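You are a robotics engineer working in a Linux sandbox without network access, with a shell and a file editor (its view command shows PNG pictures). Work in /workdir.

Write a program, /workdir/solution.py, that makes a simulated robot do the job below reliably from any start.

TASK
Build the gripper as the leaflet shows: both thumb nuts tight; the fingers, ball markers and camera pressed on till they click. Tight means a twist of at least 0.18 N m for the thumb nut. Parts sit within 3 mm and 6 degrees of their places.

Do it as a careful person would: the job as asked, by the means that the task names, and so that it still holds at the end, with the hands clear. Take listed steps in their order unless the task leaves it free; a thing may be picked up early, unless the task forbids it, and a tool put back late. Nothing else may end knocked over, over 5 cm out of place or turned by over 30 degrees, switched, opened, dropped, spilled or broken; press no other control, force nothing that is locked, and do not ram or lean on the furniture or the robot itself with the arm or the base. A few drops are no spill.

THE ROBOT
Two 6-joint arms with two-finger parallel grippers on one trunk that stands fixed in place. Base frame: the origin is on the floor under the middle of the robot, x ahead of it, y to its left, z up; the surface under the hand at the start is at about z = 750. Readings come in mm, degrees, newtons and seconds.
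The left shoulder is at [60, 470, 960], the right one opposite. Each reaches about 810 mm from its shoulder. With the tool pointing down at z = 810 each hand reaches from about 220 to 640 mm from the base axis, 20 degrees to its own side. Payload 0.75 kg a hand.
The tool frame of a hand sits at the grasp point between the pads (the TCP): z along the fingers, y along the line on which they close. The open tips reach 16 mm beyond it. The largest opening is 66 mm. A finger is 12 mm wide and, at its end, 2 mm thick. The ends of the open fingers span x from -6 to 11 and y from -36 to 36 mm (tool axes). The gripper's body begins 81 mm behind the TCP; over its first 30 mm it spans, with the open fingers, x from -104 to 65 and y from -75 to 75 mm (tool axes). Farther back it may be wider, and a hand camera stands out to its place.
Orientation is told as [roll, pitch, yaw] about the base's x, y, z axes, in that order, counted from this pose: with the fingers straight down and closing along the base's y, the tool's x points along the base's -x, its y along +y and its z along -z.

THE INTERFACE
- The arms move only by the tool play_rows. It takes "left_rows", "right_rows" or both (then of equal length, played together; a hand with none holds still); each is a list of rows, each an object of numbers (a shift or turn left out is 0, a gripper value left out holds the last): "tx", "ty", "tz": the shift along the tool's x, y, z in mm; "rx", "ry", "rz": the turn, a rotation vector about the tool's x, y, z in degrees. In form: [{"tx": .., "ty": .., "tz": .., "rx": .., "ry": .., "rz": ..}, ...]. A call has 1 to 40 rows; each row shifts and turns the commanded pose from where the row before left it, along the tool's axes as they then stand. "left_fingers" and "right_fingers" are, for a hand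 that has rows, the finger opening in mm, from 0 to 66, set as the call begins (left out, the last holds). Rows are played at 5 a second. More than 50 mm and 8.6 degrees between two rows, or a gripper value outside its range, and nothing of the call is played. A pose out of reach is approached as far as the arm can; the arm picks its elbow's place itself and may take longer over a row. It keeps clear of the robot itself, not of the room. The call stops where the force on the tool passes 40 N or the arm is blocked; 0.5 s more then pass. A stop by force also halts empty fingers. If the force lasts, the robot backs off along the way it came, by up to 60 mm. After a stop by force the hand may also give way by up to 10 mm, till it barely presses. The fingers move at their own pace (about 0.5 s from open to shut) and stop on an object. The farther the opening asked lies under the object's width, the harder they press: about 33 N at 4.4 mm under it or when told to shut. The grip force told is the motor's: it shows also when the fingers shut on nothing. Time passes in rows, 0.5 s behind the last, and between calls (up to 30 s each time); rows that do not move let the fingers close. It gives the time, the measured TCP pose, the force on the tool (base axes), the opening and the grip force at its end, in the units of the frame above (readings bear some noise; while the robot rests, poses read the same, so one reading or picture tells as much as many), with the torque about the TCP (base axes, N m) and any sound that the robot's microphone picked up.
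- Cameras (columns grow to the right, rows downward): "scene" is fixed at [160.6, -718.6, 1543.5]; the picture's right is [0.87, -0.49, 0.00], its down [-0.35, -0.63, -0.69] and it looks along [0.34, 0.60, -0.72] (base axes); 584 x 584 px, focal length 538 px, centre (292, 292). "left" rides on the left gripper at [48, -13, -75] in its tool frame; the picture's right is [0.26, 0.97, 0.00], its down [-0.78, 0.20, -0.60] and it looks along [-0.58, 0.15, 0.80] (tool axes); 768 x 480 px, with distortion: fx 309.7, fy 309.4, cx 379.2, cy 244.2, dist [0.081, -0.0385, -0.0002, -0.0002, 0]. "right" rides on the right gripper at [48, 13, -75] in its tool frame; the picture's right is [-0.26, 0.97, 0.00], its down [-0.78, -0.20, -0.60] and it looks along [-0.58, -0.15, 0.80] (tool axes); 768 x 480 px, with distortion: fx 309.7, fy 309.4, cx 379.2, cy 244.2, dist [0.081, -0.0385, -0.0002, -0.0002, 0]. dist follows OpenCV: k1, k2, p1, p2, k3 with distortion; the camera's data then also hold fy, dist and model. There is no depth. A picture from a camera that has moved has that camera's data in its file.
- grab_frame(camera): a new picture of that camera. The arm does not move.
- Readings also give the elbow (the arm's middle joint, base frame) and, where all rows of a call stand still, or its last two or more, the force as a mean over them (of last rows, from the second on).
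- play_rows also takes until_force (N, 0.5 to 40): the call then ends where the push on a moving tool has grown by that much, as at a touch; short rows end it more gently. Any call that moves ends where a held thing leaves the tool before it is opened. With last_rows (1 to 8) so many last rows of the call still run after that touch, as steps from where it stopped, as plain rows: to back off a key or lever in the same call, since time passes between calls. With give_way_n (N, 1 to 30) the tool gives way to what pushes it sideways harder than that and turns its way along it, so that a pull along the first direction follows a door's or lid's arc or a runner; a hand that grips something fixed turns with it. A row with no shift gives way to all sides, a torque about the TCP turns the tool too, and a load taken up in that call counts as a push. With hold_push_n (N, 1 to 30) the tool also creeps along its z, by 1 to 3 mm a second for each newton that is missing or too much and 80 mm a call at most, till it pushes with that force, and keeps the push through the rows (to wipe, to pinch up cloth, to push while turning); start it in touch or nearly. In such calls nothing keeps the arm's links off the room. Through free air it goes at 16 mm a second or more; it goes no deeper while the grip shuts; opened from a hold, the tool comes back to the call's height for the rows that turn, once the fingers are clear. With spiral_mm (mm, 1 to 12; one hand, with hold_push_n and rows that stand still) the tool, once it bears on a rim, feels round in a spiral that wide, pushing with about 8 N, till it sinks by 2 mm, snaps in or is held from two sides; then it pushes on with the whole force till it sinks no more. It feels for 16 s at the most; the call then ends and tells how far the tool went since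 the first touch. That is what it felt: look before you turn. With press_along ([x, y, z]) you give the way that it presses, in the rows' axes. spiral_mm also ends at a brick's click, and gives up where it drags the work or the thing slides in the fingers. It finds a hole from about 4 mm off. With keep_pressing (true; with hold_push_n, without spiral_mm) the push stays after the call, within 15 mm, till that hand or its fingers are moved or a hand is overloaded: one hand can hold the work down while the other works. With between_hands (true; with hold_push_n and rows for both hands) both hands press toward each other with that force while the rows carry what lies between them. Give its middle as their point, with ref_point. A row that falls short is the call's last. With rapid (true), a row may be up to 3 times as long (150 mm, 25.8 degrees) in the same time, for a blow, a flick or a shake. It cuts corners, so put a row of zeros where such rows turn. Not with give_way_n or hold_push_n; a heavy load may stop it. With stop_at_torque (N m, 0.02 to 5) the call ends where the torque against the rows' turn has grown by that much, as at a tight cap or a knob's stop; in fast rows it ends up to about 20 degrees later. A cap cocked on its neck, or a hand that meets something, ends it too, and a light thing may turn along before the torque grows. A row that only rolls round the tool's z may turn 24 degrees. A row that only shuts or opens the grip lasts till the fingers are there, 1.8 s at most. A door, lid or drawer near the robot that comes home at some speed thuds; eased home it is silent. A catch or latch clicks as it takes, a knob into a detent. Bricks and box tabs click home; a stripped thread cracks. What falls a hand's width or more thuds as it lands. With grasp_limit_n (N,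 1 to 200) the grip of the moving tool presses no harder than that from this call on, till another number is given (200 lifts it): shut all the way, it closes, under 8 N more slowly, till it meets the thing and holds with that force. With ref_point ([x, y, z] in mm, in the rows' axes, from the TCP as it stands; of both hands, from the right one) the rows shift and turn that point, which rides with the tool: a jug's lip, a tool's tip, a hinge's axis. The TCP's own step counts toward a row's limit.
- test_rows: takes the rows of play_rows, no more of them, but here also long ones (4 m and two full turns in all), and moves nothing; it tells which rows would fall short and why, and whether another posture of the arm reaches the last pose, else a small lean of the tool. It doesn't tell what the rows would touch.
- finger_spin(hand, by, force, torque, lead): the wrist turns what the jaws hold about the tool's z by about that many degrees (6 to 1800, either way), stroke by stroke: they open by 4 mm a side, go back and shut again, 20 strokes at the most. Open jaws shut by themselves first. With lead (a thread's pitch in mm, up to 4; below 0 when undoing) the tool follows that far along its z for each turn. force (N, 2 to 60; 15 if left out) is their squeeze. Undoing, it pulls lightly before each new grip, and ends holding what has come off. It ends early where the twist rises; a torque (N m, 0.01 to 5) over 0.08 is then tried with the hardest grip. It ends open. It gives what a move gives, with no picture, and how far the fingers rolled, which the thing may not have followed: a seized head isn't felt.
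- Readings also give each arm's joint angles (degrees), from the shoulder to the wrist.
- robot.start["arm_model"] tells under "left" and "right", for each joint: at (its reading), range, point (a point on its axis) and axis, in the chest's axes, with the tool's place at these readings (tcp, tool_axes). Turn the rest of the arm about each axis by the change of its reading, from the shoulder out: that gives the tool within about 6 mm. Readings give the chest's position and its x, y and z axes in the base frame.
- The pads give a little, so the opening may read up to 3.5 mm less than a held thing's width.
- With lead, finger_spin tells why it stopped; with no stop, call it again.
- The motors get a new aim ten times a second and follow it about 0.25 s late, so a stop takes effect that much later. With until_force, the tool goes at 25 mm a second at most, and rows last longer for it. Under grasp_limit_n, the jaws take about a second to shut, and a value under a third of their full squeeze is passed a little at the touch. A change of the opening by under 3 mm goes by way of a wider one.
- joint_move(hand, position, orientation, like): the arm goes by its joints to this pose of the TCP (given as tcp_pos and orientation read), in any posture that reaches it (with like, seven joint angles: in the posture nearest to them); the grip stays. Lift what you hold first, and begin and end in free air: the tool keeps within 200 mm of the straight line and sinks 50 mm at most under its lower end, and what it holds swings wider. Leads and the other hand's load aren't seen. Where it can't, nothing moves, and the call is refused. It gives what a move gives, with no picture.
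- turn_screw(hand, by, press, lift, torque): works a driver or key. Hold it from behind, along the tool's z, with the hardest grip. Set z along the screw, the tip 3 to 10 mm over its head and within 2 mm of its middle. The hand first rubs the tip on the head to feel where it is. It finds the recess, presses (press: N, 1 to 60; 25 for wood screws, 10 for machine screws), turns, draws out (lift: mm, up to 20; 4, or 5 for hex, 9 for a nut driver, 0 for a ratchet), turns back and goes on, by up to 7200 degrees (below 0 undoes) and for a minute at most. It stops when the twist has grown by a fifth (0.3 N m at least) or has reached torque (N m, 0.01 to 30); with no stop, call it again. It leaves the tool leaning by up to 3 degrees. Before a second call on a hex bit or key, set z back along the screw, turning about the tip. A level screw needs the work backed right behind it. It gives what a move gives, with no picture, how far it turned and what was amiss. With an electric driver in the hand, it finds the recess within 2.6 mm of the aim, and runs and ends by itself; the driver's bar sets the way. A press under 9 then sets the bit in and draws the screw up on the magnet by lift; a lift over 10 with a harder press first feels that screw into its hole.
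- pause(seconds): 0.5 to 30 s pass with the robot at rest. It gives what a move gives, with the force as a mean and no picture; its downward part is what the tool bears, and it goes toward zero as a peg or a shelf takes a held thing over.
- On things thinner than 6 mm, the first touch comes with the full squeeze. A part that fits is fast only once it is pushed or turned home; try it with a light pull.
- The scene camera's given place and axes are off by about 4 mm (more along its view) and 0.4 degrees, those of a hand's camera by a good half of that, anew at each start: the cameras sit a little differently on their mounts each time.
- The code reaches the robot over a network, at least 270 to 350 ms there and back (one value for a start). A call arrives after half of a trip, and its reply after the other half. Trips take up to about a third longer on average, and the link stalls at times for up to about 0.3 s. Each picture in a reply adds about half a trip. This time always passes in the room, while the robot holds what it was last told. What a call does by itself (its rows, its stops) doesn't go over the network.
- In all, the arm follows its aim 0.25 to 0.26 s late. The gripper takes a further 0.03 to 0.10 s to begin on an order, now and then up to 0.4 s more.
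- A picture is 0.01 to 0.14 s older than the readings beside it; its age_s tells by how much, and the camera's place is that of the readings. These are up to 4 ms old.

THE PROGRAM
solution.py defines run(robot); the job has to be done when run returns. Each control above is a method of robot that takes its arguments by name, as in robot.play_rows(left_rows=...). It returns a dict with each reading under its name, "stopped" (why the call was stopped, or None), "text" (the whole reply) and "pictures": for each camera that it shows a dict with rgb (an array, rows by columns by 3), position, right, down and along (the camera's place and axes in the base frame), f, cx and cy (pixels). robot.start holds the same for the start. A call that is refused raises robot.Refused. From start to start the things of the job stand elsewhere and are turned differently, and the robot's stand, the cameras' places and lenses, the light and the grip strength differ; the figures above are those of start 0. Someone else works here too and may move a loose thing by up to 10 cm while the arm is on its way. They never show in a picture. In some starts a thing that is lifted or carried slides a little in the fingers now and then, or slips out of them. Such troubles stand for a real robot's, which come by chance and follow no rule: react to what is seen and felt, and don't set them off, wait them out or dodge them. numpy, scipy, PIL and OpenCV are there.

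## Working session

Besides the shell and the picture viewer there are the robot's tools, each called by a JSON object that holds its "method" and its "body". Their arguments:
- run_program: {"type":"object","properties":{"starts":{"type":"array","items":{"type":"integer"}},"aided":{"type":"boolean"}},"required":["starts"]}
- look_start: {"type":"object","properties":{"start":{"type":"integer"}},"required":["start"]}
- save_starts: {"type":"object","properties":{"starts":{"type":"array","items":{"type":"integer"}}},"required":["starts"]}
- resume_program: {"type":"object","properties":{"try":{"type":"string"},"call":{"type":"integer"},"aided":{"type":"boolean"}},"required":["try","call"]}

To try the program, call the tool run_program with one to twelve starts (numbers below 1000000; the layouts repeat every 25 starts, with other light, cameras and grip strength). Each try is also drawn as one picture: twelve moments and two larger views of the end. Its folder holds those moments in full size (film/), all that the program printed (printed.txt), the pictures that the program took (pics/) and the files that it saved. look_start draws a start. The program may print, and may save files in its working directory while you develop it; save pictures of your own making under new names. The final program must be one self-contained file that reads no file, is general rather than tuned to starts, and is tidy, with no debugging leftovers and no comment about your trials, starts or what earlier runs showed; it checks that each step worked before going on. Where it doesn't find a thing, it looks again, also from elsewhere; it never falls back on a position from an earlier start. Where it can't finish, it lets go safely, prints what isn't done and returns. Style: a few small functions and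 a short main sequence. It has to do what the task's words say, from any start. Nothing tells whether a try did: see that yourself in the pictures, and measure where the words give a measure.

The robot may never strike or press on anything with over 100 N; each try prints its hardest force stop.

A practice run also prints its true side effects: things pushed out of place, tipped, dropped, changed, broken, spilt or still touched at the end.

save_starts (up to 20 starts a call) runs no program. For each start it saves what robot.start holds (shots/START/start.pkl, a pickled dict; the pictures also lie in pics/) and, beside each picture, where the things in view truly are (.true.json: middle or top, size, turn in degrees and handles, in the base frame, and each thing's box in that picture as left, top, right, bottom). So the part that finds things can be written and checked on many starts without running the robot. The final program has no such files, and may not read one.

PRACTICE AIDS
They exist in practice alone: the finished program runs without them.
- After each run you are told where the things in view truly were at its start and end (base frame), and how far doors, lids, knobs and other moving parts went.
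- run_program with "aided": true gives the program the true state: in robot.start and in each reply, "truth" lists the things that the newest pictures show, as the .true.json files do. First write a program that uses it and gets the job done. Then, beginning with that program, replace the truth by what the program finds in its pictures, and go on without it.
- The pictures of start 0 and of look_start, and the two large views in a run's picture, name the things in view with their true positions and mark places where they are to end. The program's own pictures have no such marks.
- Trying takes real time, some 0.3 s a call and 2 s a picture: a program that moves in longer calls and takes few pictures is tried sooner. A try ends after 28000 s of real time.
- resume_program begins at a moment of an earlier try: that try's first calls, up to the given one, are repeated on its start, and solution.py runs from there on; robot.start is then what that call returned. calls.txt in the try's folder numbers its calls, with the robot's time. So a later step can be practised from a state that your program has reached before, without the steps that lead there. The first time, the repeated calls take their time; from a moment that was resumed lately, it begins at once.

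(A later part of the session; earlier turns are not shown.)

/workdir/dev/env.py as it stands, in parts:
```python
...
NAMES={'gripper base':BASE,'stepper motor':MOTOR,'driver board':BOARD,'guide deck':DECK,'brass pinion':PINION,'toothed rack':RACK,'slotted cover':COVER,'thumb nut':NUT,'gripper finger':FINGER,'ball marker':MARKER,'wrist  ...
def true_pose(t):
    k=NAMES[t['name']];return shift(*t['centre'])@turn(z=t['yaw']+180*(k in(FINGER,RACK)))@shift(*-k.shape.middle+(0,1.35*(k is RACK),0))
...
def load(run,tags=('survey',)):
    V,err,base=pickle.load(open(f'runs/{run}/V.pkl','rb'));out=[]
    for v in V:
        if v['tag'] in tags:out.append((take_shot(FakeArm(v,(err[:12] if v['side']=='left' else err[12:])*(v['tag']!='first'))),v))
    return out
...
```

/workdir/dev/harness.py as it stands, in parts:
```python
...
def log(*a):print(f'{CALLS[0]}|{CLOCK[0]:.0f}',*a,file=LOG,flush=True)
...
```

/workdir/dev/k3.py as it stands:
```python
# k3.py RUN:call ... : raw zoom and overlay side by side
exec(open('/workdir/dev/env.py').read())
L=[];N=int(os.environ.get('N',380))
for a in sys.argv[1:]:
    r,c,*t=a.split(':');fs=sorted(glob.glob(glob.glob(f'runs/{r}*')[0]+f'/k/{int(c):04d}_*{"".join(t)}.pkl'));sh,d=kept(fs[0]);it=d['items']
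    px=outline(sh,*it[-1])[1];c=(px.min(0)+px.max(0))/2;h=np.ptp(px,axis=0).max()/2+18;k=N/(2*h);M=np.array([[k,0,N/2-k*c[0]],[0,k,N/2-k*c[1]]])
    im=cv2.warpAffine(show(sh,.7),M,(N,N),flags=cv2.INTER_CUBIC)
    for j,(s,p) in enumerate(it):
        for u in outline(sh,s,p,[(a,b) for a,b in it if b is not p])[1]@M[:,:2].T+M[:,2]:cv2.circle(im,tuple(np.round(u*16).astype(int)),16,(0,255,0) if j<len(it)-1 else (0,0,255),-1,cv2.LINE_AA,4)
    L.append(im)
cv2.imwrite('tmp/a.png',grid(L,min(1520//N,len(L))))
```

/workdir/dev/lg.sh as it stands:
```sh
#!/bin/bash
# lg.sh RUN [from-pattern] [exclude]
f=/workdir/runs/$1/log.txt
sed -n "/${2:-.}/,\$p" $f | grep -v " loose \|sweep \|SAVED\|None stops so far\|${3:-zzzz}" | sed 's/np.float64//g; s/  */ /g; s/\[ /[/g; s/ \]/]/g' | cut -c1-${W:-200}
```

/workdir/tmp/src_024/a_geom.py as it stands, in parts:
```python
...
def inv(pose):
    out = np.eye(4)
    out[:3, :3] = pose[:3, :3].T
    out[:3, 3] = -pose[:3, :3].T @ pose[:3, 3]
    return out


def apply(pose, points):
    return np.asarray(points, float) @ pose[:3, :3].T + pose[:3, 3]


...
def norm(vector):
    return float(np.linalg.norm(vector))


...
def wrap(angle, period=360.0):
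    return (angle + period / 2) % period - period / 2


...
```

```bash
cd /workdir; cat > dev/rel.py <<'EOF'
# rel.py RUN call... : true poses of things relative to the true base
exec(open('/workdir/dev/env.py').read())
run=sys.argv[1]
for c in sys.argv[2:]:
    f=sorted(glob.glob(f'runs/{run}/k/{int(c):04d}_*.pkl'))[0];T=pickle.load(open(f,'rb'))['truth']
    B=[t for t in T if t['name']=='gripper base'][0];P=true_pose(B)
    print(c,B)
    for t in T:
        if t['name'] in NAMES and t is not B:
            p=apply(inv(P),t['centre'])
            if norm(p[:2])<130:print('  ',t['name'],p.round(1),round(wrap(t['yaw']-B['yaw']),1),{k:v for k,v in t.items() if k not in('name','centre','yaw','box')})
EOF
python dev/rel.py 024_start9 552 581; python dev/rel.py 024_start4 739; ls runs/024_start4; W=220 dev/lg.sh 024_start4 "===== 9" "creep" | head -150
```

```text
552 {'name': 'gripper base', 'centre': [284.0, -46.0, 789.0], 'size': [210.0, 120.0, 77.0], 'yaw': -91.0, 'tilt': 0, 'foot_top_z': [750.0, 827.0]}
   stepper motor [ 0.  -0.  37.5] -180.0 {'size': [28.0, 28.0, 54.0], 'tilt': 0, 'foot_top_z': [762.0, 816.0]}
   driver board [-0.4 24.  25.5] 179.0 {'size': [50.0, 3.0, 30.0], 'tilt': 0, 'foot_top_z': [762.0, 792.0]}
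   guide deck [ 0.  -1.  52.5] 0.0 {'size': [170.0, 56.0, 17.0], 'tilt': 0, 'foot_top_z': [796.0, 813.0]}
   brass pinion [ 0.  -0.  62.5] -77.0 {'size': [22.0, 22.0, 24.0], 'tilt': 0, 'foot_top_z': [802.0, 826.0]}
   slotted cover [ 0.  -1.  64.5] -180.0 {'size': [170.0, 56.0, 7.0], 'tilt': 0, 'foot_top_z': [813.0, 820.0]}
   toothed rack [  7.3 -16.9  70.5] 1.0 {'size': [60.0, 12.0, 41.0], 'tilt': 0, 'foot_top_z': [802.0, 843.0]}
   toothed rack [-9.3 14.8 71.5] -179.0 {'size': [60.0, 12.0, 41.0], 'tilt': 5, 'foot_top_z': [802.0, 844.0]}
   thumb nut [-75.    0.7  75.5] 124.0 {'size': [26.0, 26.0, 14.0], 'tilt': 0, 'foot_top_z': [820.0, 834.0]}
   thumb nut [75.  -0.7 75.5] -112.0 {'size': [26.0, 26.0, 14.0], 'tilt': 0, 'foot_top_z': [820.0, 834.0]}
   gripper finger [-29.    2.5 107.5] -178.0 {'size': [16.0, 35.0, 62.0], 'tilt': 5, 'foot_top_z': [826.0, 891.0]}
581 {'name': 'gripper base', 'centre': [284.0, -46.0, 789.0], 'size': [210.0, 120.0, 77.0], 'yaw': -91.0, 'tilt': 0, 'foot_top_z': [750.0, 827.0]}
   stepper motor [ 0.  -0.  37.5] -180.0 {'size': [28.0, 28.0, 54.0], 'tilt': 0, 'foot_top_z': [762.0, 816.0]}
   driver board [-0.4 24.  25.5] 179.0 {'size': [50.0, 3.0, 30.0], 'tilt': 0, 'foot_top_z': [762.0, 792.0]}
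   guide deck [ 0.  -1.  52.5] 0.0 {'size': [170.0, 56.0, 17.0], 'tilt': 0, 'foot_top_z': [796.0, 813.0]}
   brass pinion [ 0.  -0.  62.5] -77.0 {'size': [22.0, 22.0, 24.0], 'tilt': 0, 'foot_top_z': [802.0, 826.0]}
   slotted cover [ 0.  -1.  64.5] -180.0 {'size': [170.0, 56.0, 7.0], 'tilt': 0, 'foot_top_z': [813.0, 820.0]}
   toothed rack [  6.3 -15.9  71.5] 0.0 {'size': [60.0, 12.0, 41.0], 'tilt': 5, 'foot_top_z': [802.0, 844.0]}
   toothed rack [-9.3 14.8 71.5] -179.0 {'size': [60.0, 12.0, 41.0], 'tilt': 5, 'foot_top_z': [802.0, 844.0]}
   thumb nut [-75.    0.7  75.5] 124.0 {'size': [26.0, 26.0, 14.0], 'tilt': 0, 'foot_top_z': [820.0, 834.0]}
   thumb nut [75.  -0.7 75.5] -112.0 {'size': [26.0, 26.0, 14.0], 'tilt': 0, 'foot_top_z': [820.0, 834.0]}
   gripper finger [ 26.1  -3.5 107.5] 0.0 {'size': [16.0, 35.0, 62.0], 'tilt': 5, 'foot_top_z': [826.0, 891.0]}
   gripper finger [-29.    2.5 107.5] -178.0 {'size': [16.0, 35.0, 62.0], 'tilt': 5, 'foot_top_z': [826.0, 891.0]}
739 {'name': 'gripper base', 'centre': [285.0, -4.0, 789.0], 'size': [210.0, 120.0, 77.0], 'yaw': 85.0, 'tilt': 0, 'foot_top_z': [750.0, 827.0]}
   stepper motor [-1.1  0.9 37.5] 90.0 {'size': [28.0, 28.0, 54.0], 'tilt': 0, 'foot_top_z': [762.0, 816.0]}
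   driver board [-0.1 24.1 25.5] -180.0 {'size': [50.0, 3.0, 30.0], 'tilt': 0, 'foot_top_z': [762.0, 792.0]}
   guide deck [-1.1  0.9 52.5] -180.0 {'size': [170.0, 56.0, 17.0], 'tilt': 0, 'foot_top_z': [796.0, 813.0]}
   brass pinion [-1.1  0.9 62.5] 76.0 {'size': [22.0, 22.0, 24.0], 'tilt': 0, 'foot_top_z': [802.0, 826.0]}
   slotted cover [-1.1  0.9 64.5] 0.0 {'size': [170.0, 56.0, 7.0], 'tilt': 0, 'foot_top_z': [813.0, 820.0]}
   toothed rack [  4.3 -14.7  71.5] 0.0 {'size': [60.0, 12.0, 41.0], 'tilt': 5, 'foot_top_z': [802.0, 844.0]}
   toothed rack [-10.4  16.2  71.5] -179.0 {'size': [60.0, 12.0, 41.0], 'tilt': 5, 'foot_top_z': [802.0, 844.0]}
   thumb nut [-75.3   0.4  75.5] -35.0 {'size': [26.0, 26.0, 14.0], 'tilt': 0, 'foot_top_z': [820.0, 834.0]}
   gripper finger [-29.4   3.4 107.5] -179.0 {'size': [16.0, 35.0, 62.0], 'tilt': 5, 'foot_top_z': [826.0, 891.0]}
   gripper finger [ 24.3  -1.9 107.5] 1.0 {'size': [16.0, 35.0, 62.0], 'tilt': 5, 'foot_top_z': [826.0, 891.0]}
   ball marker [  42.3 -104.7   23.5] 134.0 {'size': [16.0, 16.0, 51.0], 'tilt': 0, 'foot_top_z': [750.0, 801.0]}
   ball marker [50.  47.5 40.5] 131.0 {'size': [16.0, 16.0, 51.0], 'tilt': 0, 'foot_top_z': [766.0, 817.0]}
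calls.txt
film
film.png
k
log.txt
pics
printed.txt
solution.py
state_after0.pkl
state_after1.pkl
state_after10.pkl
state_after11.pkl
state_after2.pkl
state_after3.pkl
state_after4.pkl
state_after5.pkl
state_after6.pkl
state_after7.pkl
state_after8.pkl
state_after9.pkl
state_base.pkl
state_survey.pkl
571|1454 ===== 9 finger wall 1767
573|1461 refit finger [(0.73)] [-1.41 0.28 -2.55 -0.07 0.45 -0.31] True off 9
573|1461 plans [((0.1), 9, 'right', 0, 16, 36, [431.0, -317.0, 785.0], np.True_), ((0.1), 9, 'right', 0, 16, 36, [387.0, -87.0, 780.0], np.True_)]
575|1470 base right 0.59 [-0.95 0.87 -0.4 -0.4 0.11 -0.26] 4.5
575|1470 seat rack 0.68 [-0.67 -0.84 0.14 0.53 -0.21 0.46] TRUE [-0.9 1. -0.1] yaw 1 tilt 0
577|1476 refit finger [(0.63), (0.63)] [0.14 0.23 0.93 -0.23 -0.43 0.32] True off 9
581|1484 refit finger [(0.63), (0.62)] [0.3 -0.14 -0.44 0.02 -0.14 -0.11] True off 9
583|1490 at grasp [0.82 1.09 0.72 -0.11 0.4 0.06] gap 15.4 16
585|1492 load finger [0.61, 0.61] [-0.29 -0.18 0.17 -0.67 -0.18 0.14] gap 15.4
587|1499 load finger [0.58, 0.58] [0.05 -0.01 -0.14 0.05 -0.04 0.19] gap 15.4
587|1499 base right 0.62 [-0.08 -0.08 -0.24 -0.24 -0.02 0.02] 1.3
587|1499 line 2.8 [-2.35 -1.16 -12.57 -0.05 -0.4 -0.18]
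590|1505 load finger [0.59, 0.59] [0.02 0. -0.04 0.03 -0.01 0.07] gap 15.4
590|1505 base right 0.61 [0.08 -0.1 0.09 -0.23 0.15 -0.04] 1.5
590|1505 line 1.13 [-1.13 0.45 -0.07 0. 0.28 0.24]
593|1510 load finger [0.59, 0.59] [0.02 0.01 -0.03 0.03 -0.02 0.07] gap 15.4
593|1510 base right 0.61 [-0.17 -0.01 0.22 -0.22 0.21 0.03] 2.1
593|1510 line 0.43 [-0.18 0.38 0.19 -0. -0.01 -0.04]
594|1513 peck [-1.03 0.62 7.42 0.13 0.2 0.11] [-0.2, -0.6, 3.3] False
595|1513 load finger [0.6, 0.6] [0.02 0.01 0.03 0.04 0.02 -0.] gap 15.4
595|1513 base right 0.59 [-0.07 0.12 -0.11 -0.13 0.06 -0.] 0.5
595|1513 at [-0.82 0.55 7.72 0.06 0.27 0.12]
596|1516 > play_rows None heard: snap
596|1516 lowered [-0.51 0.19 0.41 -0.13 0.14 -0.22] [-0.2, 0.1, 5.2] True
596|1516 height 0.4
600|1521 base right 0.59 [0.49 0.22 -0.62 -0.15 -0.2 -0.01] 2.7
600|1521 seat finger 0.51 [-0.39 -1.94 -1.31 -0.15 0.63 0.02] TRUE [-1. -3.8 0.5] yaw 1 tilt 5
600|1521 ===== 10 finger wall 1848
600|1521 plans [((0.1), 10, 'right', 0, 16, 36, [431.0, -317.0, 785.0], np.True_)]
602|1531 base right 0.58 [0. 0.94 0.59 0.37 0.03 0.13] 3.4
602|1531 base right 0.58 [-0.08 0.95 0.52 0.39 0.16 0.11] 3.7
602|1531 seat rack 0.63 [2.22 -0.71 0.09 0.05 0.22 0.22] TRUE [2.2 0.3 -0.1] yaw 0 tilt 0
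604|1538 refit finger [(0.58), (0.58)] [-0.71 -1.18 0.02 -0.62 0.63 -0.88] True off 8
608|1545 refit finger [(0.6), (0.59)] [0.04 0.2 -0.44 0.2 0.04 -0.29] True off 8
610|1552 at grasp [0. -2.21 2.38 0.31 0.23 0.09] gap 15.4 16
612|1554 load finger [0.61, 0.61] [0.37 -0.11 0.8 -0.45 -0.3 0.9] gap 15.4
614|1561 load finger [0.61, 0.61] [-0.07 -0.05 0.05 0.08 -0.02 0.07] gap 15.4
614|1561 base right 0.56 [0.08 -0.21 0.79 0.27 -0.03 0.01] 3.1
614|1561 base right 0.56 [0.07 -0.18 0.78 0.3 -0.01 0.01] 3.3
614|1561 line 1.23 [0.48 -0.89 -6.02 0.8 -0.38 0.19]
617|1567 load finger [0.61, 0.61] [0.05 -0.01 0.04 -0.01 -0.01 0.08] gap 15.4
617|1567 base right 0.56 [0.17 0.01 -0.01 0.13 0.02 -0.04] 0.3
617|1567 base right 0.56 [0.17 0.01 -0. 0.13 0.03 -0.04] 0.3
617|1567 line 1.47 [1.43 -0.33 1.16 -0.02 -0.03 -0.06]
620|1573 load finger [0.61, 0.62] [0.01 -0.03 -0. 0.03 -0.01 0.06] gap 15.4
620|1573 base right 0.55 [0.51 -1.17 0.2 -0.04 -0.1 0.] 1.1
620|1573 base right 0.55 [0.46 -1.18 0.13 -0.03 -0.04 0.] 0.6
620|1573 line 1.72 [1.55 -0.09 1.4 -0.03 0.29 0.21]
623|1579 load finger [0.61, 0.61] [0.02 -0. -0.02 0.05 -0.01 0.04] gap 15.4
623|1579 base right 0.55 [-0.72 1.19 -0.16 0.2 0.1 -0.08] 2.0
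623|1579 base right 0.55 [-0.73 1.18 -0.18 0.2 0.11 -0.08] 1.7
623|1579 line 1.38 [-1.28 -0.16 0.32 -0.11 -0.22 -0.03]
624|1582 peck [-0.35 -0.8 9.99 0.08 0.42 0.11] [-0.1, 1.5, 2.7] False
625|1582 load finger [0.61, 0.61] [0.01 -0.03 -0.01 0.02 -0. 0.02] gap 15.4
625|1582 base right 0.54 [0.14 -0.19 -0.02 0.05 -0.01 0.09] 0.1
625|1582 base right 0.54 [0.1 -0.2 -0.07 0.05 0.04 0.08] 0.1
625|1582 at [-0.22 -0.9 9.88 -0.02 0.35 0.01]
626|1585 > play_rows None heard: snap
626|1585 lowered [-0.84 -0.81 0.27 -0.14 0.24 0.17] [0.6, 2.3, 5.8] True
626|1585 height 0.3
630|1590 base right 0.56 [-0.37 0.08 0.13 0.06 0.47 0.01] 4.5
630|1590 base right 0.55 [-0.36 0.09 0.14 0.07 0.46 -0.] 4.5
630|1590 seat finger 0.57 [-0.16 -2.34 -1.76 -0.14 0.1 0.66] TRUE [-0.8 -4.9 0.5] yaw 0 tilt 5
632|1598 base right 0.5 [1.08 0.26 0.51 -0.11 -0.34 0.16] 3.3
632|1598 base right 0.5 [1.09 0.3 0.49 -0.06 -0.34 0.2] 3.0
632|1598 base right 0.5 [1.14 0.3 0.36 -0.04 -0.35 0.22] 2.6
632|1598 seat finger 0.59 [-1.2 -1.8 0.97 3.3 0.02 0.5] TRUE [-0.8 -4.9 0.5] yaw 0 tilt 5
634|1604 base right 0.6 [-0.08 -0.42 0.05 -0.14 -0.25 -0.51] 2.3
634|1604 seat finger 0.72 [-1.39 -1.86 -0.17 4.34 -0.24 0.66] TRUE [-0.8 -4.9 0.5] yaw 0 tilt 5
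634|1604 TROUBLE finger it does not sit in its place
637|1618 base left 0.39 [0.06 -0.99 0.22 0.08 -0.11 0.48] 1.2
637|1618 base left 0.39 [-0. -1.01 0.16 0.06 -0.09 0.47] 0.8
637|1618 base left 0.39 [-0.01 -1.01 0.22 0.08 -0.08 0.49] 0.3
640|1633 base right 0.69 [-0.64 -0.62 -0.3 0.08 -0.35 0.39] 3.5
640|1633 plans [((0.5), 10, 'left', 0, 14.3, 34.3, [285.0, 21.0, 856.0], np.True_)]
643|1648 refit finger [(0.66), (0.68)] [-0.56 -0.57 3.01 0.58 0.39 0.16] True off 7
647|1656 refit finger [(0.7), (0.69)] [0.31 0.24 -1.51 -0.27 -0.23 0.01] True off 7
649|1662 at grasp [0.86 -1.41 -1.09 0.26 0.23 -0.48] gap 13.3 14.3
650|1664 lowered [0.14 0.2 -0.05 -0.01 0. 0.05] [-7.1, 10.5, 0.9] False
651|1664 load finger [0.62, 0.62] [-0.29 0.09 -0.36 -0.21 0.03 -0.03] gap 13.3
651|1664 base left 0.57 [0.7 0.12 0.22 0.03 -0.19 -0.03] 0.6
651|1664 base left 0.57 [0.71 0.11 0.22 0.01 -0.22 -0.02] 0.8
651|1664 height 0.0
652|1667 bear 5 0 [1.44 0.47 -0.39 -0.13 -0.21 -0.11] [-2.1, 2.2, 7.3] False
653|1667 load finger [0.61, 0.61] [0.06 -0. -0.09 0.03 -0.08 -0.05] gap 13.3
653|1667 base left 0.56 [-0.46 0.15 -0.01 0.06 -0.07 -0.04] 0.3
653|1667 base left 0.56 [-0.45 0.15 -0.01 0.05 -0.1 -0.04] 0.3
653|1667 height -0.1
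654|1673 bear 5 2.5 [-0.12 -0.06 -0.27 0.01 0.08 -0.12] [-2.7, 5.3, 7.6] False
655|1673 load finger [0.6, 0.62] [0.02 0.02 -0.04 0.25 -0.19 -0.04] gap 13.3
655|1673 base left 0.55 [0.02 -0.02 -0.05 0.03 -0.11 0.08] 0.3
655|1673 base left 0.56 [0.02 -0.02 -0.05 0.04 -0.09 0.07] 0.2
655|1673 height -0.1
656|1676 bear 9 0 [-0.12 -0.94 -0.55 -0.6 0.22 0.14] [-3.9, 7.4, 16.5] False
658|1677 load finger [0.63] [-0.14 0.03 0.04 0.3 -0.74 0.03] gap 13.3
658|1677 base left 0.56 [0.36 0. 0.28 0.11 -0.07 -0.03] 0.6
658|1677 base left 0.57 [0.35 -0. 0.27 0.11 -0.07 -0.05] 0.6
658|1677 height -0.3
659|1680 bear 14 0 [1.38 -2.73 -1.84 -0.99 -0. -0.26] [-1.8, 0.8, 22.1] False
661|1682 load finger [0.64] [-0.31 0.1 0.19 0.27 -2.73 -0.04] gap 13.3
661|1682 base left 0.56 [-0.12 -0.27 0.11 0.02 -0.08 0.02] 0.2
661|1682 base left 0.57 [-0.12 -0.27 0.1 0.03 -0.1 0.01] 0.3
661|1682 height -1.0
662|1685 > play_rows None heard: pop
664|1686 load finger [0.66] [0.12 0.05 0.05 0.07 -0.43 -0.03] gap 13.3
664|1686 base left 0.61 [0.24 0.38 -0.49 0.32 -0.13 -0.07] 3.0
664|1686 line 1.93 [2.67 -1.07 -15.71 0.34 -0.78 0.41]
667|1692 load finger [0.65] [-0.03 -0.02 0.03 0. 0.07 0.] gap 13.3
667|1692 base left 0.58 [-0.28 -0.62 0.75 0.23 0.04 0.04] 3.1
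667|1692 base left 0.58 [-0.28 -0.61 0.73 0.25 0.04 0.04] 3.0
667|1692 line 1.06 [0.8 -0.39 1.39 -0.08 0.09 0.12]
669|1695 load finger [0.63] [0. -0.01 -0.01 0. -0.01 0.01] gap 13.3
669|1695 base left 0.59 [0.14 0.37 -0.14 0.15 -0.01 0.02] 0.6
669|1695 line 0.38 [-0.42 0.36 -0.3 0.17 0.13 -0.05]
670|1698 peck [-0.13 0.97 8.4 0.28 0.03 -0.21] [0.2, -0.2, 3.8] False
671|1698 load finger [0.65] [0.01 -0. 0.07 -0.01 0.03 0.01] gap 13.3
671|1698 base left 0.55 [-0.37 0.18 0.11 0.14 0.06 -0.11] 0.6
671|1698 base left 0.55 [-0.38 0.19 0.11 0.15 0.06 -0.1] 0.7
671|1698 at [-0.45 0.98 8.16 0.28 0.11 -0.12]
672|1701 > play_rows None heard: snap
672|1701 lowered [-0.06 0.14 -0.78 0.18 0.02 0.01] [1.6, -3.4, 3.9] True
672|1701 height -0.8
676|1706 base left 0.59 [0.52 -0.34 -0.83 0.03 -0.16 0.19] 2.9
676|1706 seat finger 0.48 [-0.01 -2.14 -1.26 -0.83 -0.43 0.46] TRUE [0.1 -4.8 0.5] yaw 0 tilt 5
676|1706 ===== 11 ball marker wall 2140
676|1706 plans [((2.3), 12, 'right', -10, 16, 36, [387.0, 25.0, 776.0], np.True_), ((2.3), 12, 'right', -10, 16, 36, [502.0, -370.0, 775.0], np.True_)]
679|1719 refit ball marker [(0.77)] [-0.49 0.59 -0.48 0.12 0.03 -0.01] True off 9
683|1726 refit ball marker [(0.8)] [-0.36 -0.49 -1.01 -0.03 0.05 0.26] True off 9
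686|1734 at grasp [-0. -0.24 -0.17 0.02 -0. -0.03] gap 14.4 16
688|1736 load ball marker [0.73] [0.22 0.13 0.76 -0.13 -0.09 0.02] gap 14.4
690|1745 load ball marker [0.53, 0.52] [-0.09 0.02 0.07 0.15 0.13 -0.03] gap 14.4
690|1745 base right 0.61 [-0.77 1.69 0.15 -0.16 0.06 -0.31] 1.8
690|1745 line 3.64 [1.29 -2.15 -6.7 0.61 0.28 -0.58]
693|1750 load ball marker [0.44, 0.56] [3.12 1.26 -0.42 -3.58 11.47 1.43] gap 14.4
693|1750 base right 0.61 [-1.02 0.39 -0.04 -0.15 0.19 -0.09] 1.6
693|1750 line 10.12 [4.27 0.55 1.81 -3.47 11.57 1.43]
696|1756 load ball marker [0.27, 0.46] [-3.24 -0.84 -0.33 2.35 -11.65 -2.62] gap 14.4
696|1756 base right 0.56 [1.61 0.08 0.23 -0.14 -0.07 0.12] 1.8
696|1756 base right 0.57 [1.61 0.07 0.21 -0.14 -0.04 0.1] 1.2
696|1756 line 8.7 [-1.25 -2.66 1.02 2.46 -11.22 -2.61]
698|1760 load ball marker [0.48, 0.5] [-0.04 -0.15 0.11 0.41 0.08 -0.08] gap 14.4
698|1760 base right 0.59 [-0.33 -0.93 0.05 -0.12 0.11 -0.05] 1.0
698|1760 line 0.44 [0.22 0.37 -0.49 0.2 0.12 -0.27]
699|1763 peck [0.24 1.39 5.83 -0.06 0.03 0.34] [0.4, 0.8, 2.9] False
700|1763 load ball marker [0.55, 0.67] [2.48 0.63 -0.65 -1.68 7.93 0.59] gap 14.4
700|1763 base right 0.59 [-0.18 0.61 0.08 -0.2 0.09 0.02] 1.1
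700|1763 at [1.9 6.47 6.32 7.92 -1.92 -0.03]
701|1769 bear 2.5 2.5 [1.81 6.04 3.02 0.21 0.14 0.76] [3.9, 17.4, -2.2] False
702|1769 load ball marker [0.62] [-0.26 -0.05 0.02 0.02 -0.6 -0.] gap 14.4
702|1769 base right 0.54 [-0.34 -0.2 -0.3 -0.05 -0.14 0.24] 0.9
```

```bash
cd /workdir; N=300 python dev/k3.py 024_start4:688:load 024_start4:690:load 024_start4:693:load 024_start4:696:load 024_start4:698:load 024_start4:700:load 024_start4:702:load; W=220 dev/lg.sh 024_start4 "^702" "creep" | head -70
```

```text
702|1769 load ball marker [0.62] [-0.26 -0.05 0.02 0.02 -0.6 -0.] gap 14.4
702|1769 base right 0.54 [-0.34 -0.2 -0.3 -0.05 -0.14 0.24] 0.9
702|1769 base right 0.54 [-0.39 -0.22 -0.33 -0.03 -0.17 0.27] 1.0
702|1769 at [2.43 5.64 3.11 -0.5 0.4 0.51]
703|1775 bear 2.5 4 [2.33 5.62 2.2 0.45 -0.02 0.56] [4.2, 16.3, -1.1] False
704|1775 load ball marker [0.58, 0.6] [-0.27 -0.05 0.05 0.08 -0.69 -0.02] gap 14.4
704|1775 base right 0.53 [-0.07 -0. -0.19 -0.11 -0.1 0.04] 0.6
704|1775 base right 0.53 [-0.03 0.01 -0.2 -0.09 -0.07 0.01] 0.4
704|1775 at [2.23 5.03 2.26 -0.18 0.02 0.58]
707|1779 load ball marker [0.29, 0.44] [-2.8 -0.48 1.82 0.95 -5.74 -0.87] gap 14.4
707|1779 base right 0.59 [0.23 0.53 -0.03 -0.14 0.02 0.17] 0.6
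707|1779 line 4.53 [-3.39 0.84 -10.79 0.81 -5.56 -0.93]
710|1785 load ball marker [0.46, 0.5] [-0.03 -0.16 -0.12 0.54 0.08 -0.1] gap 14.4
710|1785 base right 0.57 [-0.42 -0.12 -0.15 -0.07 0.1 -0.08] 0.5
710|1785 base right 0.57 [-0.39 -0.12 -0.15 -0.06 0.11 -0.07] 0.5
710|1785 line 0.33 [-0.06 0.58 -0.1 0.41 -0. -0.23]
711|1788 peck [0.21 -0.09 5.47 -0.38 -0.17 0.05] [0.5, -2.8, 2.1] False
712|1788 load ball marker [0.51, 0.64] [3.11 0.73 -1.87 -1.85 8.13 0.59] gap 14.4
712|1788 base right 0.54 [-0. -0.11 -0.04 -0.09 0.1 0.03] 0.4
712|1788 base right 0.54 [0.08 -0.09 -0.01 -0.08 0.14 0.04] 0.5
712|1788 at [1.94 6.9 6.72 7.71 -2.41 -0.25]
713|1794 bear 2.5 2.5 [1.66 6.7 3.24 0.24 -0.05 0.83] [3.5, 16.2, -1.9] False
714|1794 load ball marker [0.63] [-0.32 -0.07 -0.02 0.04 -0.81 -0.01] gap 14.4
714|1794 base right 0.53 [-0.47 0.05 -0.09 -0.08 -0.04 0.08] 0.3
714|1794 base right 0.53 [-0.61 0.01 -0.14 -0.07 -0.12 0.15] 0.6
714|1794 at [2.38 5.91 3.26 -0.55 0.24 0.7]
715|1800 bear 2.5 4 [2.32 5.79 2.01 0.57 -0.4 0.12] [4.0, 16.5, -0.1] False
716|1800 load ball marker [0.6, 0.62] [-0.32 -0.07 0.01 0.18 -1.16 -0.05] gap 14.4
716|1800 base right 0.51 [0.19 -0.01 -0.1 -0.08 0.04 -0.03] 0.2
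716|1800 base right 0.51 [0.19 -0.03 -0.1 -0.08 0.03 -0.03] 0.2
716|1800 at [1.86 5.06 2.18 -0.56 -0.31 0.19]
719|1805 load ball marker [0.31, 0.44] [-2.64 -0.46 1.53 1.02 -6.08 -0.95] gap 14.4
719|1805 base right 0.58 [-0.41 0.73 0.05 -0.06 0.04 0.35] 0.8
719|1805 base right 0.58 [-0.46 0.7 -0.01 -0.07 0.09 0.32] 0.6
719|1805 line 3.57 [-2.4 1.49 -11.95 0.64 -5.69 -1.39]
721|1808 load ball marker [0.45, 0.5] [-0. -0.14 -0.29 0.46 -0.04 -0.09] gap 14.4
721|1808 base right 0.58 [-0.47 -0.03 0.22 0.02 0.06 0.05] 0.4
721|1808 base right 0.58 [-0.45 -0.03 0.23 -0. 0.08 0.06] 0.4
721|1808 line 0.2 [-0.12 0.3 -0.45 0.19 -0.04 0.01]
722|1811 peck [0.33 0.23 6.81 -0.12 -0.11 0.07] [1.4, 2.3, 3.4] False
723|1811 load ball marker [0.5, 0.64] [3.19 0.77 -1.66 -2.01 8.81 0.67] gap 14.4
723|1811 base right 0.55 [0.02 -0.06 0.19 -0.1 0.02 0.07] 0.3
723|1811 base right 0.55 [0.06 -0.05 0.21 -0.09 0.03 0.06] 0.3
723|1811 at [2.32 7.41 8. 8.67 -2.56 -0.32]
724|1818 bear 2.5 2.5 [1.79 7.2 4.95 0.3 -0.17 0.68] [2.9, 18.6, -1.6] False
725|1818 load ball marker [0.61, 0.61] [0.01 0.06 -0.04 -0.17 0.16 0.06] gap 14.4
725|1818 base right 0.54 [-0.7 0.05 -0.26 -0.06 -0.1 0.04] 0.8
725|1818 base right 0.53 [-0.6 0.09 -0.19 -0.1 -0.08 0.02] 0.6
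725|1818 at [2.59 7.18 5.26 0.48 -0.24 0.65]
726|1824 bear 2.5 4 [1.52 7.23 2.46 0.59 -0.14 0.73] [4.7, 16.6, -1.3] False
727|1824 load ball marker [0.58, 0.64] [-0.48 -0.17 -0.32 0.39 -2.72 -0.45] gap 14.4
727|1824 base right 0.5 [-0.72 -0.1 -0.24 -0.04 -0.02 0.37] 0.8
727|1824 base right 0.5 [-0.74 -0.11 -0.25 -0.04 -0.03 0.39] 0.6
727|1824 base right 0.51 [-1.19 -0.28 -0.38 -0.08 -0.25 0.67] 1.9
727|1824 at [2.9 5.43 2.87 -2.09 0.67 0.49]
730|1829 load ball marker [0.31, 0.45] [-2.29 -0.37 0.25 1. -7.2 -0.92] gap 14.4
730|1829 base right 0.58 [1.13 0.42 0.14 -0.01 -0.05 -0.29] 1.1
730|1829 base right 0.58 [1.14 0.42 0.15 -0.02 -0.04 -0.3] 0.7
730|1829 line 4.32 [-1.05 -2.55 -10.14 0.99 -6.88 -1.66]
732|1832 load ball marker [0.44, 0.49] [0.01 -0.19 0.13 0.44 0.24 -0.09] gap 14.4
732|1832 base right 0.57 [-0.15 -0.03 -0.06 0.01 0.13 -0.11] 0.4
732|1832 base right 0.57 [-0.15 -0.04 -0.06 0. 0.13 -0.12] 0.4
732|1832 line 0.8 [0.4 0.21 -0.88 0.19 0.43 -0.09]
733|1835 peck [0.72 0.55 6.66 -0.37 -0.02 0.26] [0.8, 1.6, 3.6] False
734|1835 load ball marker [0.56, 0.61] [0.64 0.16 -0.14 -0.21 1.98 0.03] gap 14.4
734|1835 base right 0.55 [0.09 -0.08 0.17 -0.1 0.04 0.07] 0.3
734|1835 base right 0.55 [0.08 -0.08 0.16 -0.09 0.05 0.07] 0.3
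734|1835 at [1.04 2.01 6.51 1.69 -0.29 0.18]
735|1838 > play_rows None heard: snap
735|1838 lowered [1.19 2.02 1.56 -0.17 -0.41 0.27] [2.4, 8.1, 9.7] True
```

View /workdir/tmp/a.png

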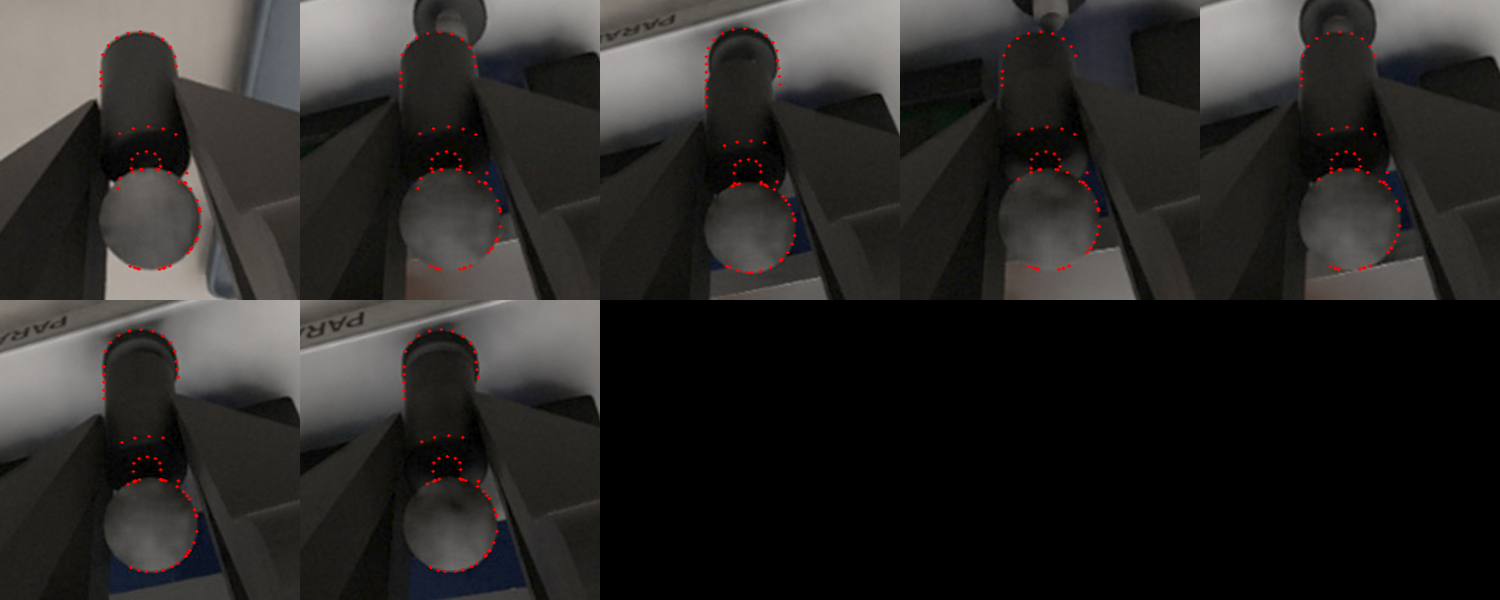

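```bash
cd /workdir; cat > tmp/q.py <<'EOF'
import re,glob,numpy as np
for f in sorted(glob.glob('runs/024_*/log.txt')):
    prev=''
    for l in open(f):
        m=re.match(r'(\d+)\|\d+ +load ([a-z ]+) \[(.*?)\] \[(.*?)\] gap (.*)',l.replace('np.float64',''))
        if m:
            t=np.array(m[4].split(),float);s=m[3]
            if 'at grasp' not in prev and (np.linalg.norm(t[:3])>1.2 or np.linalg.norm(t[3:])>2.5) and 'ball' not in m[2]:print(f[9:-8],m[1],m[2],s,t.round(1),m[5],'| after',prev.split()[1] if prev else '')
        if 'creep' not in l and ' base ' not in l:prev=l
EOF
python tmp/q.py | sed 's/  */ /g'
```

```text
start10 164 driver board 0.38, 0.45 [ 0.4 0.2 -1.4 -0.2 -5.8 0.2] 49.0 | after lowered
start10 435 thumb nut 0.52, 0.61 [ 4.3 0.7 -6.8 -0. 7.2 -0.4] 23.8 | after line
start10 445 thumb nut 0.48, 0.64 [-3.8 -0.5 4.5 -0.5 -5.1 0.1] 23.8 | after >
start10 467 thumb nut 0.09, 0.47 [ -1.2 0.9 -7.9 -0.1 -25.5 -0.5] 21.5 | after >
start10 470 thumb nut 0.43, 0.78 [ 2.4 -0.8 -2. -0.5 24.5 0.6] 21.5 | after >
start10 546 thumb nut 0.55, 0.64 [ 1.7 0.2 -4.8 0.2 3.3 -0.1] 23.8 | after >
start10 648 thumb nut 0.79 [-1.3 -0.1 0.1 -0.4 0.3 0. ] 23.8 | after >
start10 656 thumb nut 0.54, 0.61 [ 0.6 0. -3.3 -0.4 1.4 0. ] 23.8 | after >
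start10 684 thumb nut 0.09, 0.43 [ -4.2 0.3 -3. 0.9 -33.3 -0.4] 22.0 | after bear
start10 688 thumb nut 0.41, 0.62 [ 2.6 -0.1 -6. -0.6 32.3 -0.5] 22.0 | after >
start13 146 motor 0.67 [ 0.6 -0.1 0.1 0.6 3.1 -0. ] 27.4 | after entered
start13 172 driver board 0.54, 0.63 [-1.2 0.2 1. -0.4 -6.4 -0.4] 48.8 | after bear
start13 203 deck 0.68 [-0.2 -0. 0.1 -0. 2.8 -0. ] 55.7 | after peck
start14 144 motor 0.6, 0.63 [ 0.6 0.1 -0. 0.3 3.1 -0.6] 27.5 | after entered
start14 175 driver board 0.45, 0.56 [ -3.6 -0. 4. -0.1 -15.8 -0.3] 48.8 | after entered
start14 177 driver board 0.79 [ 0.7 0. -0. -0.1 3.6 0.3] 48.8 | after bear
start14 324 pinion 0.49, 0.69 [-2.3 -0.4 2.8 -0.2 5.5 -0. ] 12.8 | after peck
start14 374 rack 0.45, 0.7 [ 2.3 1. -4. 0.4 -16. 1.3] 10.1 | after line
start14 377 rack 0.5, 0.67 [ 0.1 -0.9 -0.5 -1. -21.2 -0.8] 9.9 | after line
start14 523 thumb nut 0.78 [-1.2 0.2 -0.1 0. -0.1 -0. ] 24.0 | after line
start16 133 motor 0.56, 0.59 [-0. -0.2 1.2 0.2 1.3 0.4] 27.6 | after line
start16 141 motor 0.59, 0.61 [ 0.6 -0.1 -0.5 0.5 3.3 -0.6] 27.6 | after entered
start16 173 driver board 0.51, 0.57 [-0.6 -0.1 0.3 0.1 -5.1 0. ] 49.0 | after bear
start16 175 driver board 0.6, 0.62 [-0.4 -0.1 0.3 0. -3.9 0.2] 49.0 | after lowered
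start16 258 rack 0.66 [ 0.1 -0. -0.9 0. 2.8 -0.1] 9.9 | after peck
start16 280 rack 0.58, 0.67 [-0.6 0.3 -2.2 -0.5 1.1 -1.3] 9.9 | after lowered
start16 384 rack 0.38, 0.54 [ 0.4 0.3 -3.9 -0.6 11.8 -1.6] 9.9 | after line
start16 388 rack 0.5, 0.66 [-1.1 -0.5 1.8 0.4 8.3 2.6] 9.9 | after load
start16 418 rack 0.62 [ 0.3 -0.3 -1.6 1.9 -0.1 -0.7] 10.1 | after line
start16 421 rack 0.76 [ 0.8 0.5 0.8 -0.6 0.5 0.4] 9.9 | after line
start18 168 driver board 0.51, 0.57 [-0.9 -0.1 0.3 0.1 -5.6 0.3] 48.8 | after entered
start18 194 deck 0.74 [-0.2 0. 0.2 0.5 3.5 0.6] 56.2 | after peck
start21 128 motor 0.65 [ 0. -0.2 -0.3 -0.1 3. 0.2] 27.5 | after entered
start21 132 motor 0.55, 0.57 [ 0.9 -0.4 -1.1 0.5 1.4 -0.4] 27.5 | after lowered
start21 154 driver board 0.47, 0.54 [ -4.7 0. 4.7 -0. -18.3 -0.4] 48.8 | after entered
start21 156 driver board 0.81 [ 1.1 0. 0.3 -0.2 3.7 0.2] 48.8 | after bear
start21 158 driver board 0.78 [ 0.2 -0. -0.4 0. 3.7 -0.1] 48.8 | after lowered
start21 160 driver board 0.74 [-0.2 -0. 0.2 -0. -4.1 0.2] 48.8 | after bear
start21 177 deck 0.32, 0.32, 0.32 [ 0.8 -1.4 -2. -3. 2.1 -1.3] 57.3 | after load
start21 181 deck 0.25, 0.34 [ 0.9 -1.8 -2.3 -4.7 1.3 -1.3] 57.3 | after TROUBLE
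start21 652 finger 0.67 [ 0.2 -0. 0.6 0.3 3.2 0.5] 15.1 | after load
start3 122 motor 0.68 [ 0.7 -0. -0.5 0.3 3.4 -0.1] 27.6 | after entered
start3 124 motor 0.69 [-0.8 0.3 1. -0.6 -2.1 -0.5] 27.6 | after lowered
start3 151 driver board 0.48, 0.58 [-2.2 0.1 1.8 0.7 -5.1 -0.6] 49.1 | after entered
start3 158 driver board 0.71 [ 1.3 0.4 -1.3 -0.5 8.3 -0. ] 49.0 | after at
start3 187 driver board 0.47, 0.58 [ -2. 0.4 1.5 -1.1 -12.2 -1.2] 49.0 | after entered
start3 189 driver board 0.54, 0.7 [ 3. 0.2 -4.2 1. 6.5 1.5] 49.0 | after bear
start3 191 driver board 0.58, 0.63 [-0.9 0. 0.2 0.2 -4.7 -0.3] 49.0 | after lowered
start3 223 deck 0.67 [ 0.1 -0.1 -2.2 -3.4 -0.1 0. ] 55.7 | after lowered
start3 285 pinion 0.43, 0.66 [-0.5 0. -0.2 -0.2 10.3 0.1] 12.5 | after peck
start3 493 rack 0.6, 0.73 [-1.2 -0. -0.1 -0.2 9.6 -0.4] 9.8 | after line
start4 143 motor 0.62 [ 0.9 -0.1 -0.2 0.6 3.4 0.1] 27.4 | after entered
start4 174 driver board 0.47, 0.5 [-0.3 -0.1 0.3 0.1 -2.9 0.2] 48.8 | after lowered
start4 661 finger 0.64 [-0.3 0.1 0.2 0.3 -2.7 -0. ] 13.3 | after bear
start5 170 driver board 0.46, 0.52 [-0. -0.2 -1.1 -0. -6.8 -0.2] 48.8 | after entered
start5 444 rack 0.34, 0.72 [ 1.2 0.1 -0.5 0. -16.5 -0.1] 9.9 | after line
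start6 136 motor 0.43, 0.54 [-10. -0.1 4.4 -0.3 -35.6 0.6] 27.6 | after bear
start6 138 motor 0.63 [ 3. 1.1 1.5 0.6 1.8 -0.8] 27.6 | after bear
start6 162 motor 0.62 [-0.1 -0.4 -1.7 -0.9 -0.3 -0.4] 27.3 | after lowered
start6 181 driver board 0.85 [ 1.6 0.1 1.6 -0.1 -1.4 0.2] 49.0 | after load
start6 189 driver board 0.45, 0.63 [ -4.2 0.1 4. -0.4 -18.4 -0.6] 49.0 | after entered
start6 191 driver board 0.34, 0.45 [ 2.9 0.3 -4.1 -0.8 8.2 -0.3] 49.0 | after bear
start6 193 driver board 0.74 [-0.3 0.1 0.1 -0.1 -3.4 -0. ] 49.0 | after lowered
start6 352 cover 0.79 [ 0.2 -0. 2.5 0.1 0.9 -0.1] 55.8 | after load
start6 360 cover 0.57, 0.85 [ 0.8 0. -0.7 -0.2 -6.6 0.1] 55.8 | after peck
start6 362 cover 0.78 [-0.5 0. 0.4 0. 3.4 0.1] 55.8 | after bear
start6 443 thumb nut 0.54, 0.63 [ 5.2 1.4 -12.2 0.1 7.1 -0.7] 23.9 | after line
start6 447 thumb nut 0.52, 0.62 [-3.6 -0.7 4.1 0. -1. -0.3] 23.9 | after bear
start6 472 thumb nut 0.24, 0.72 [-0.8 -0.1 -3.2 -0. 22.1 0. ] 22.3 | after >
start8 194 driver board 0.6, 0.62 [-0.9 -0. 0.6 0. -7. -0. ] 49.0 | after bear
start8 197 driver board 0.77 [ 0.9 0. -0.6 0. 6.5 0.2] 49.0 | after at
start8 202 driver board 0.46, 0.54 [-1.9 0.2 2. 0.1 -9. -0.1] 49.0 | after entered
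start8 435 cover 0.88 [ 0.1 -0. -0.8 -1. 2.3 -0.4] 55.4 | after peck
start9 161 driver board 0.53, 0.56 [-0.8 -0. 0.4 0.1 -5.9 -0.2] 49.1 | after bear
start9 267 rack 0.52, 0.69 [-1.1 0.1 -1. -0.6 13.8 -0.4] 9.9 | after line
```

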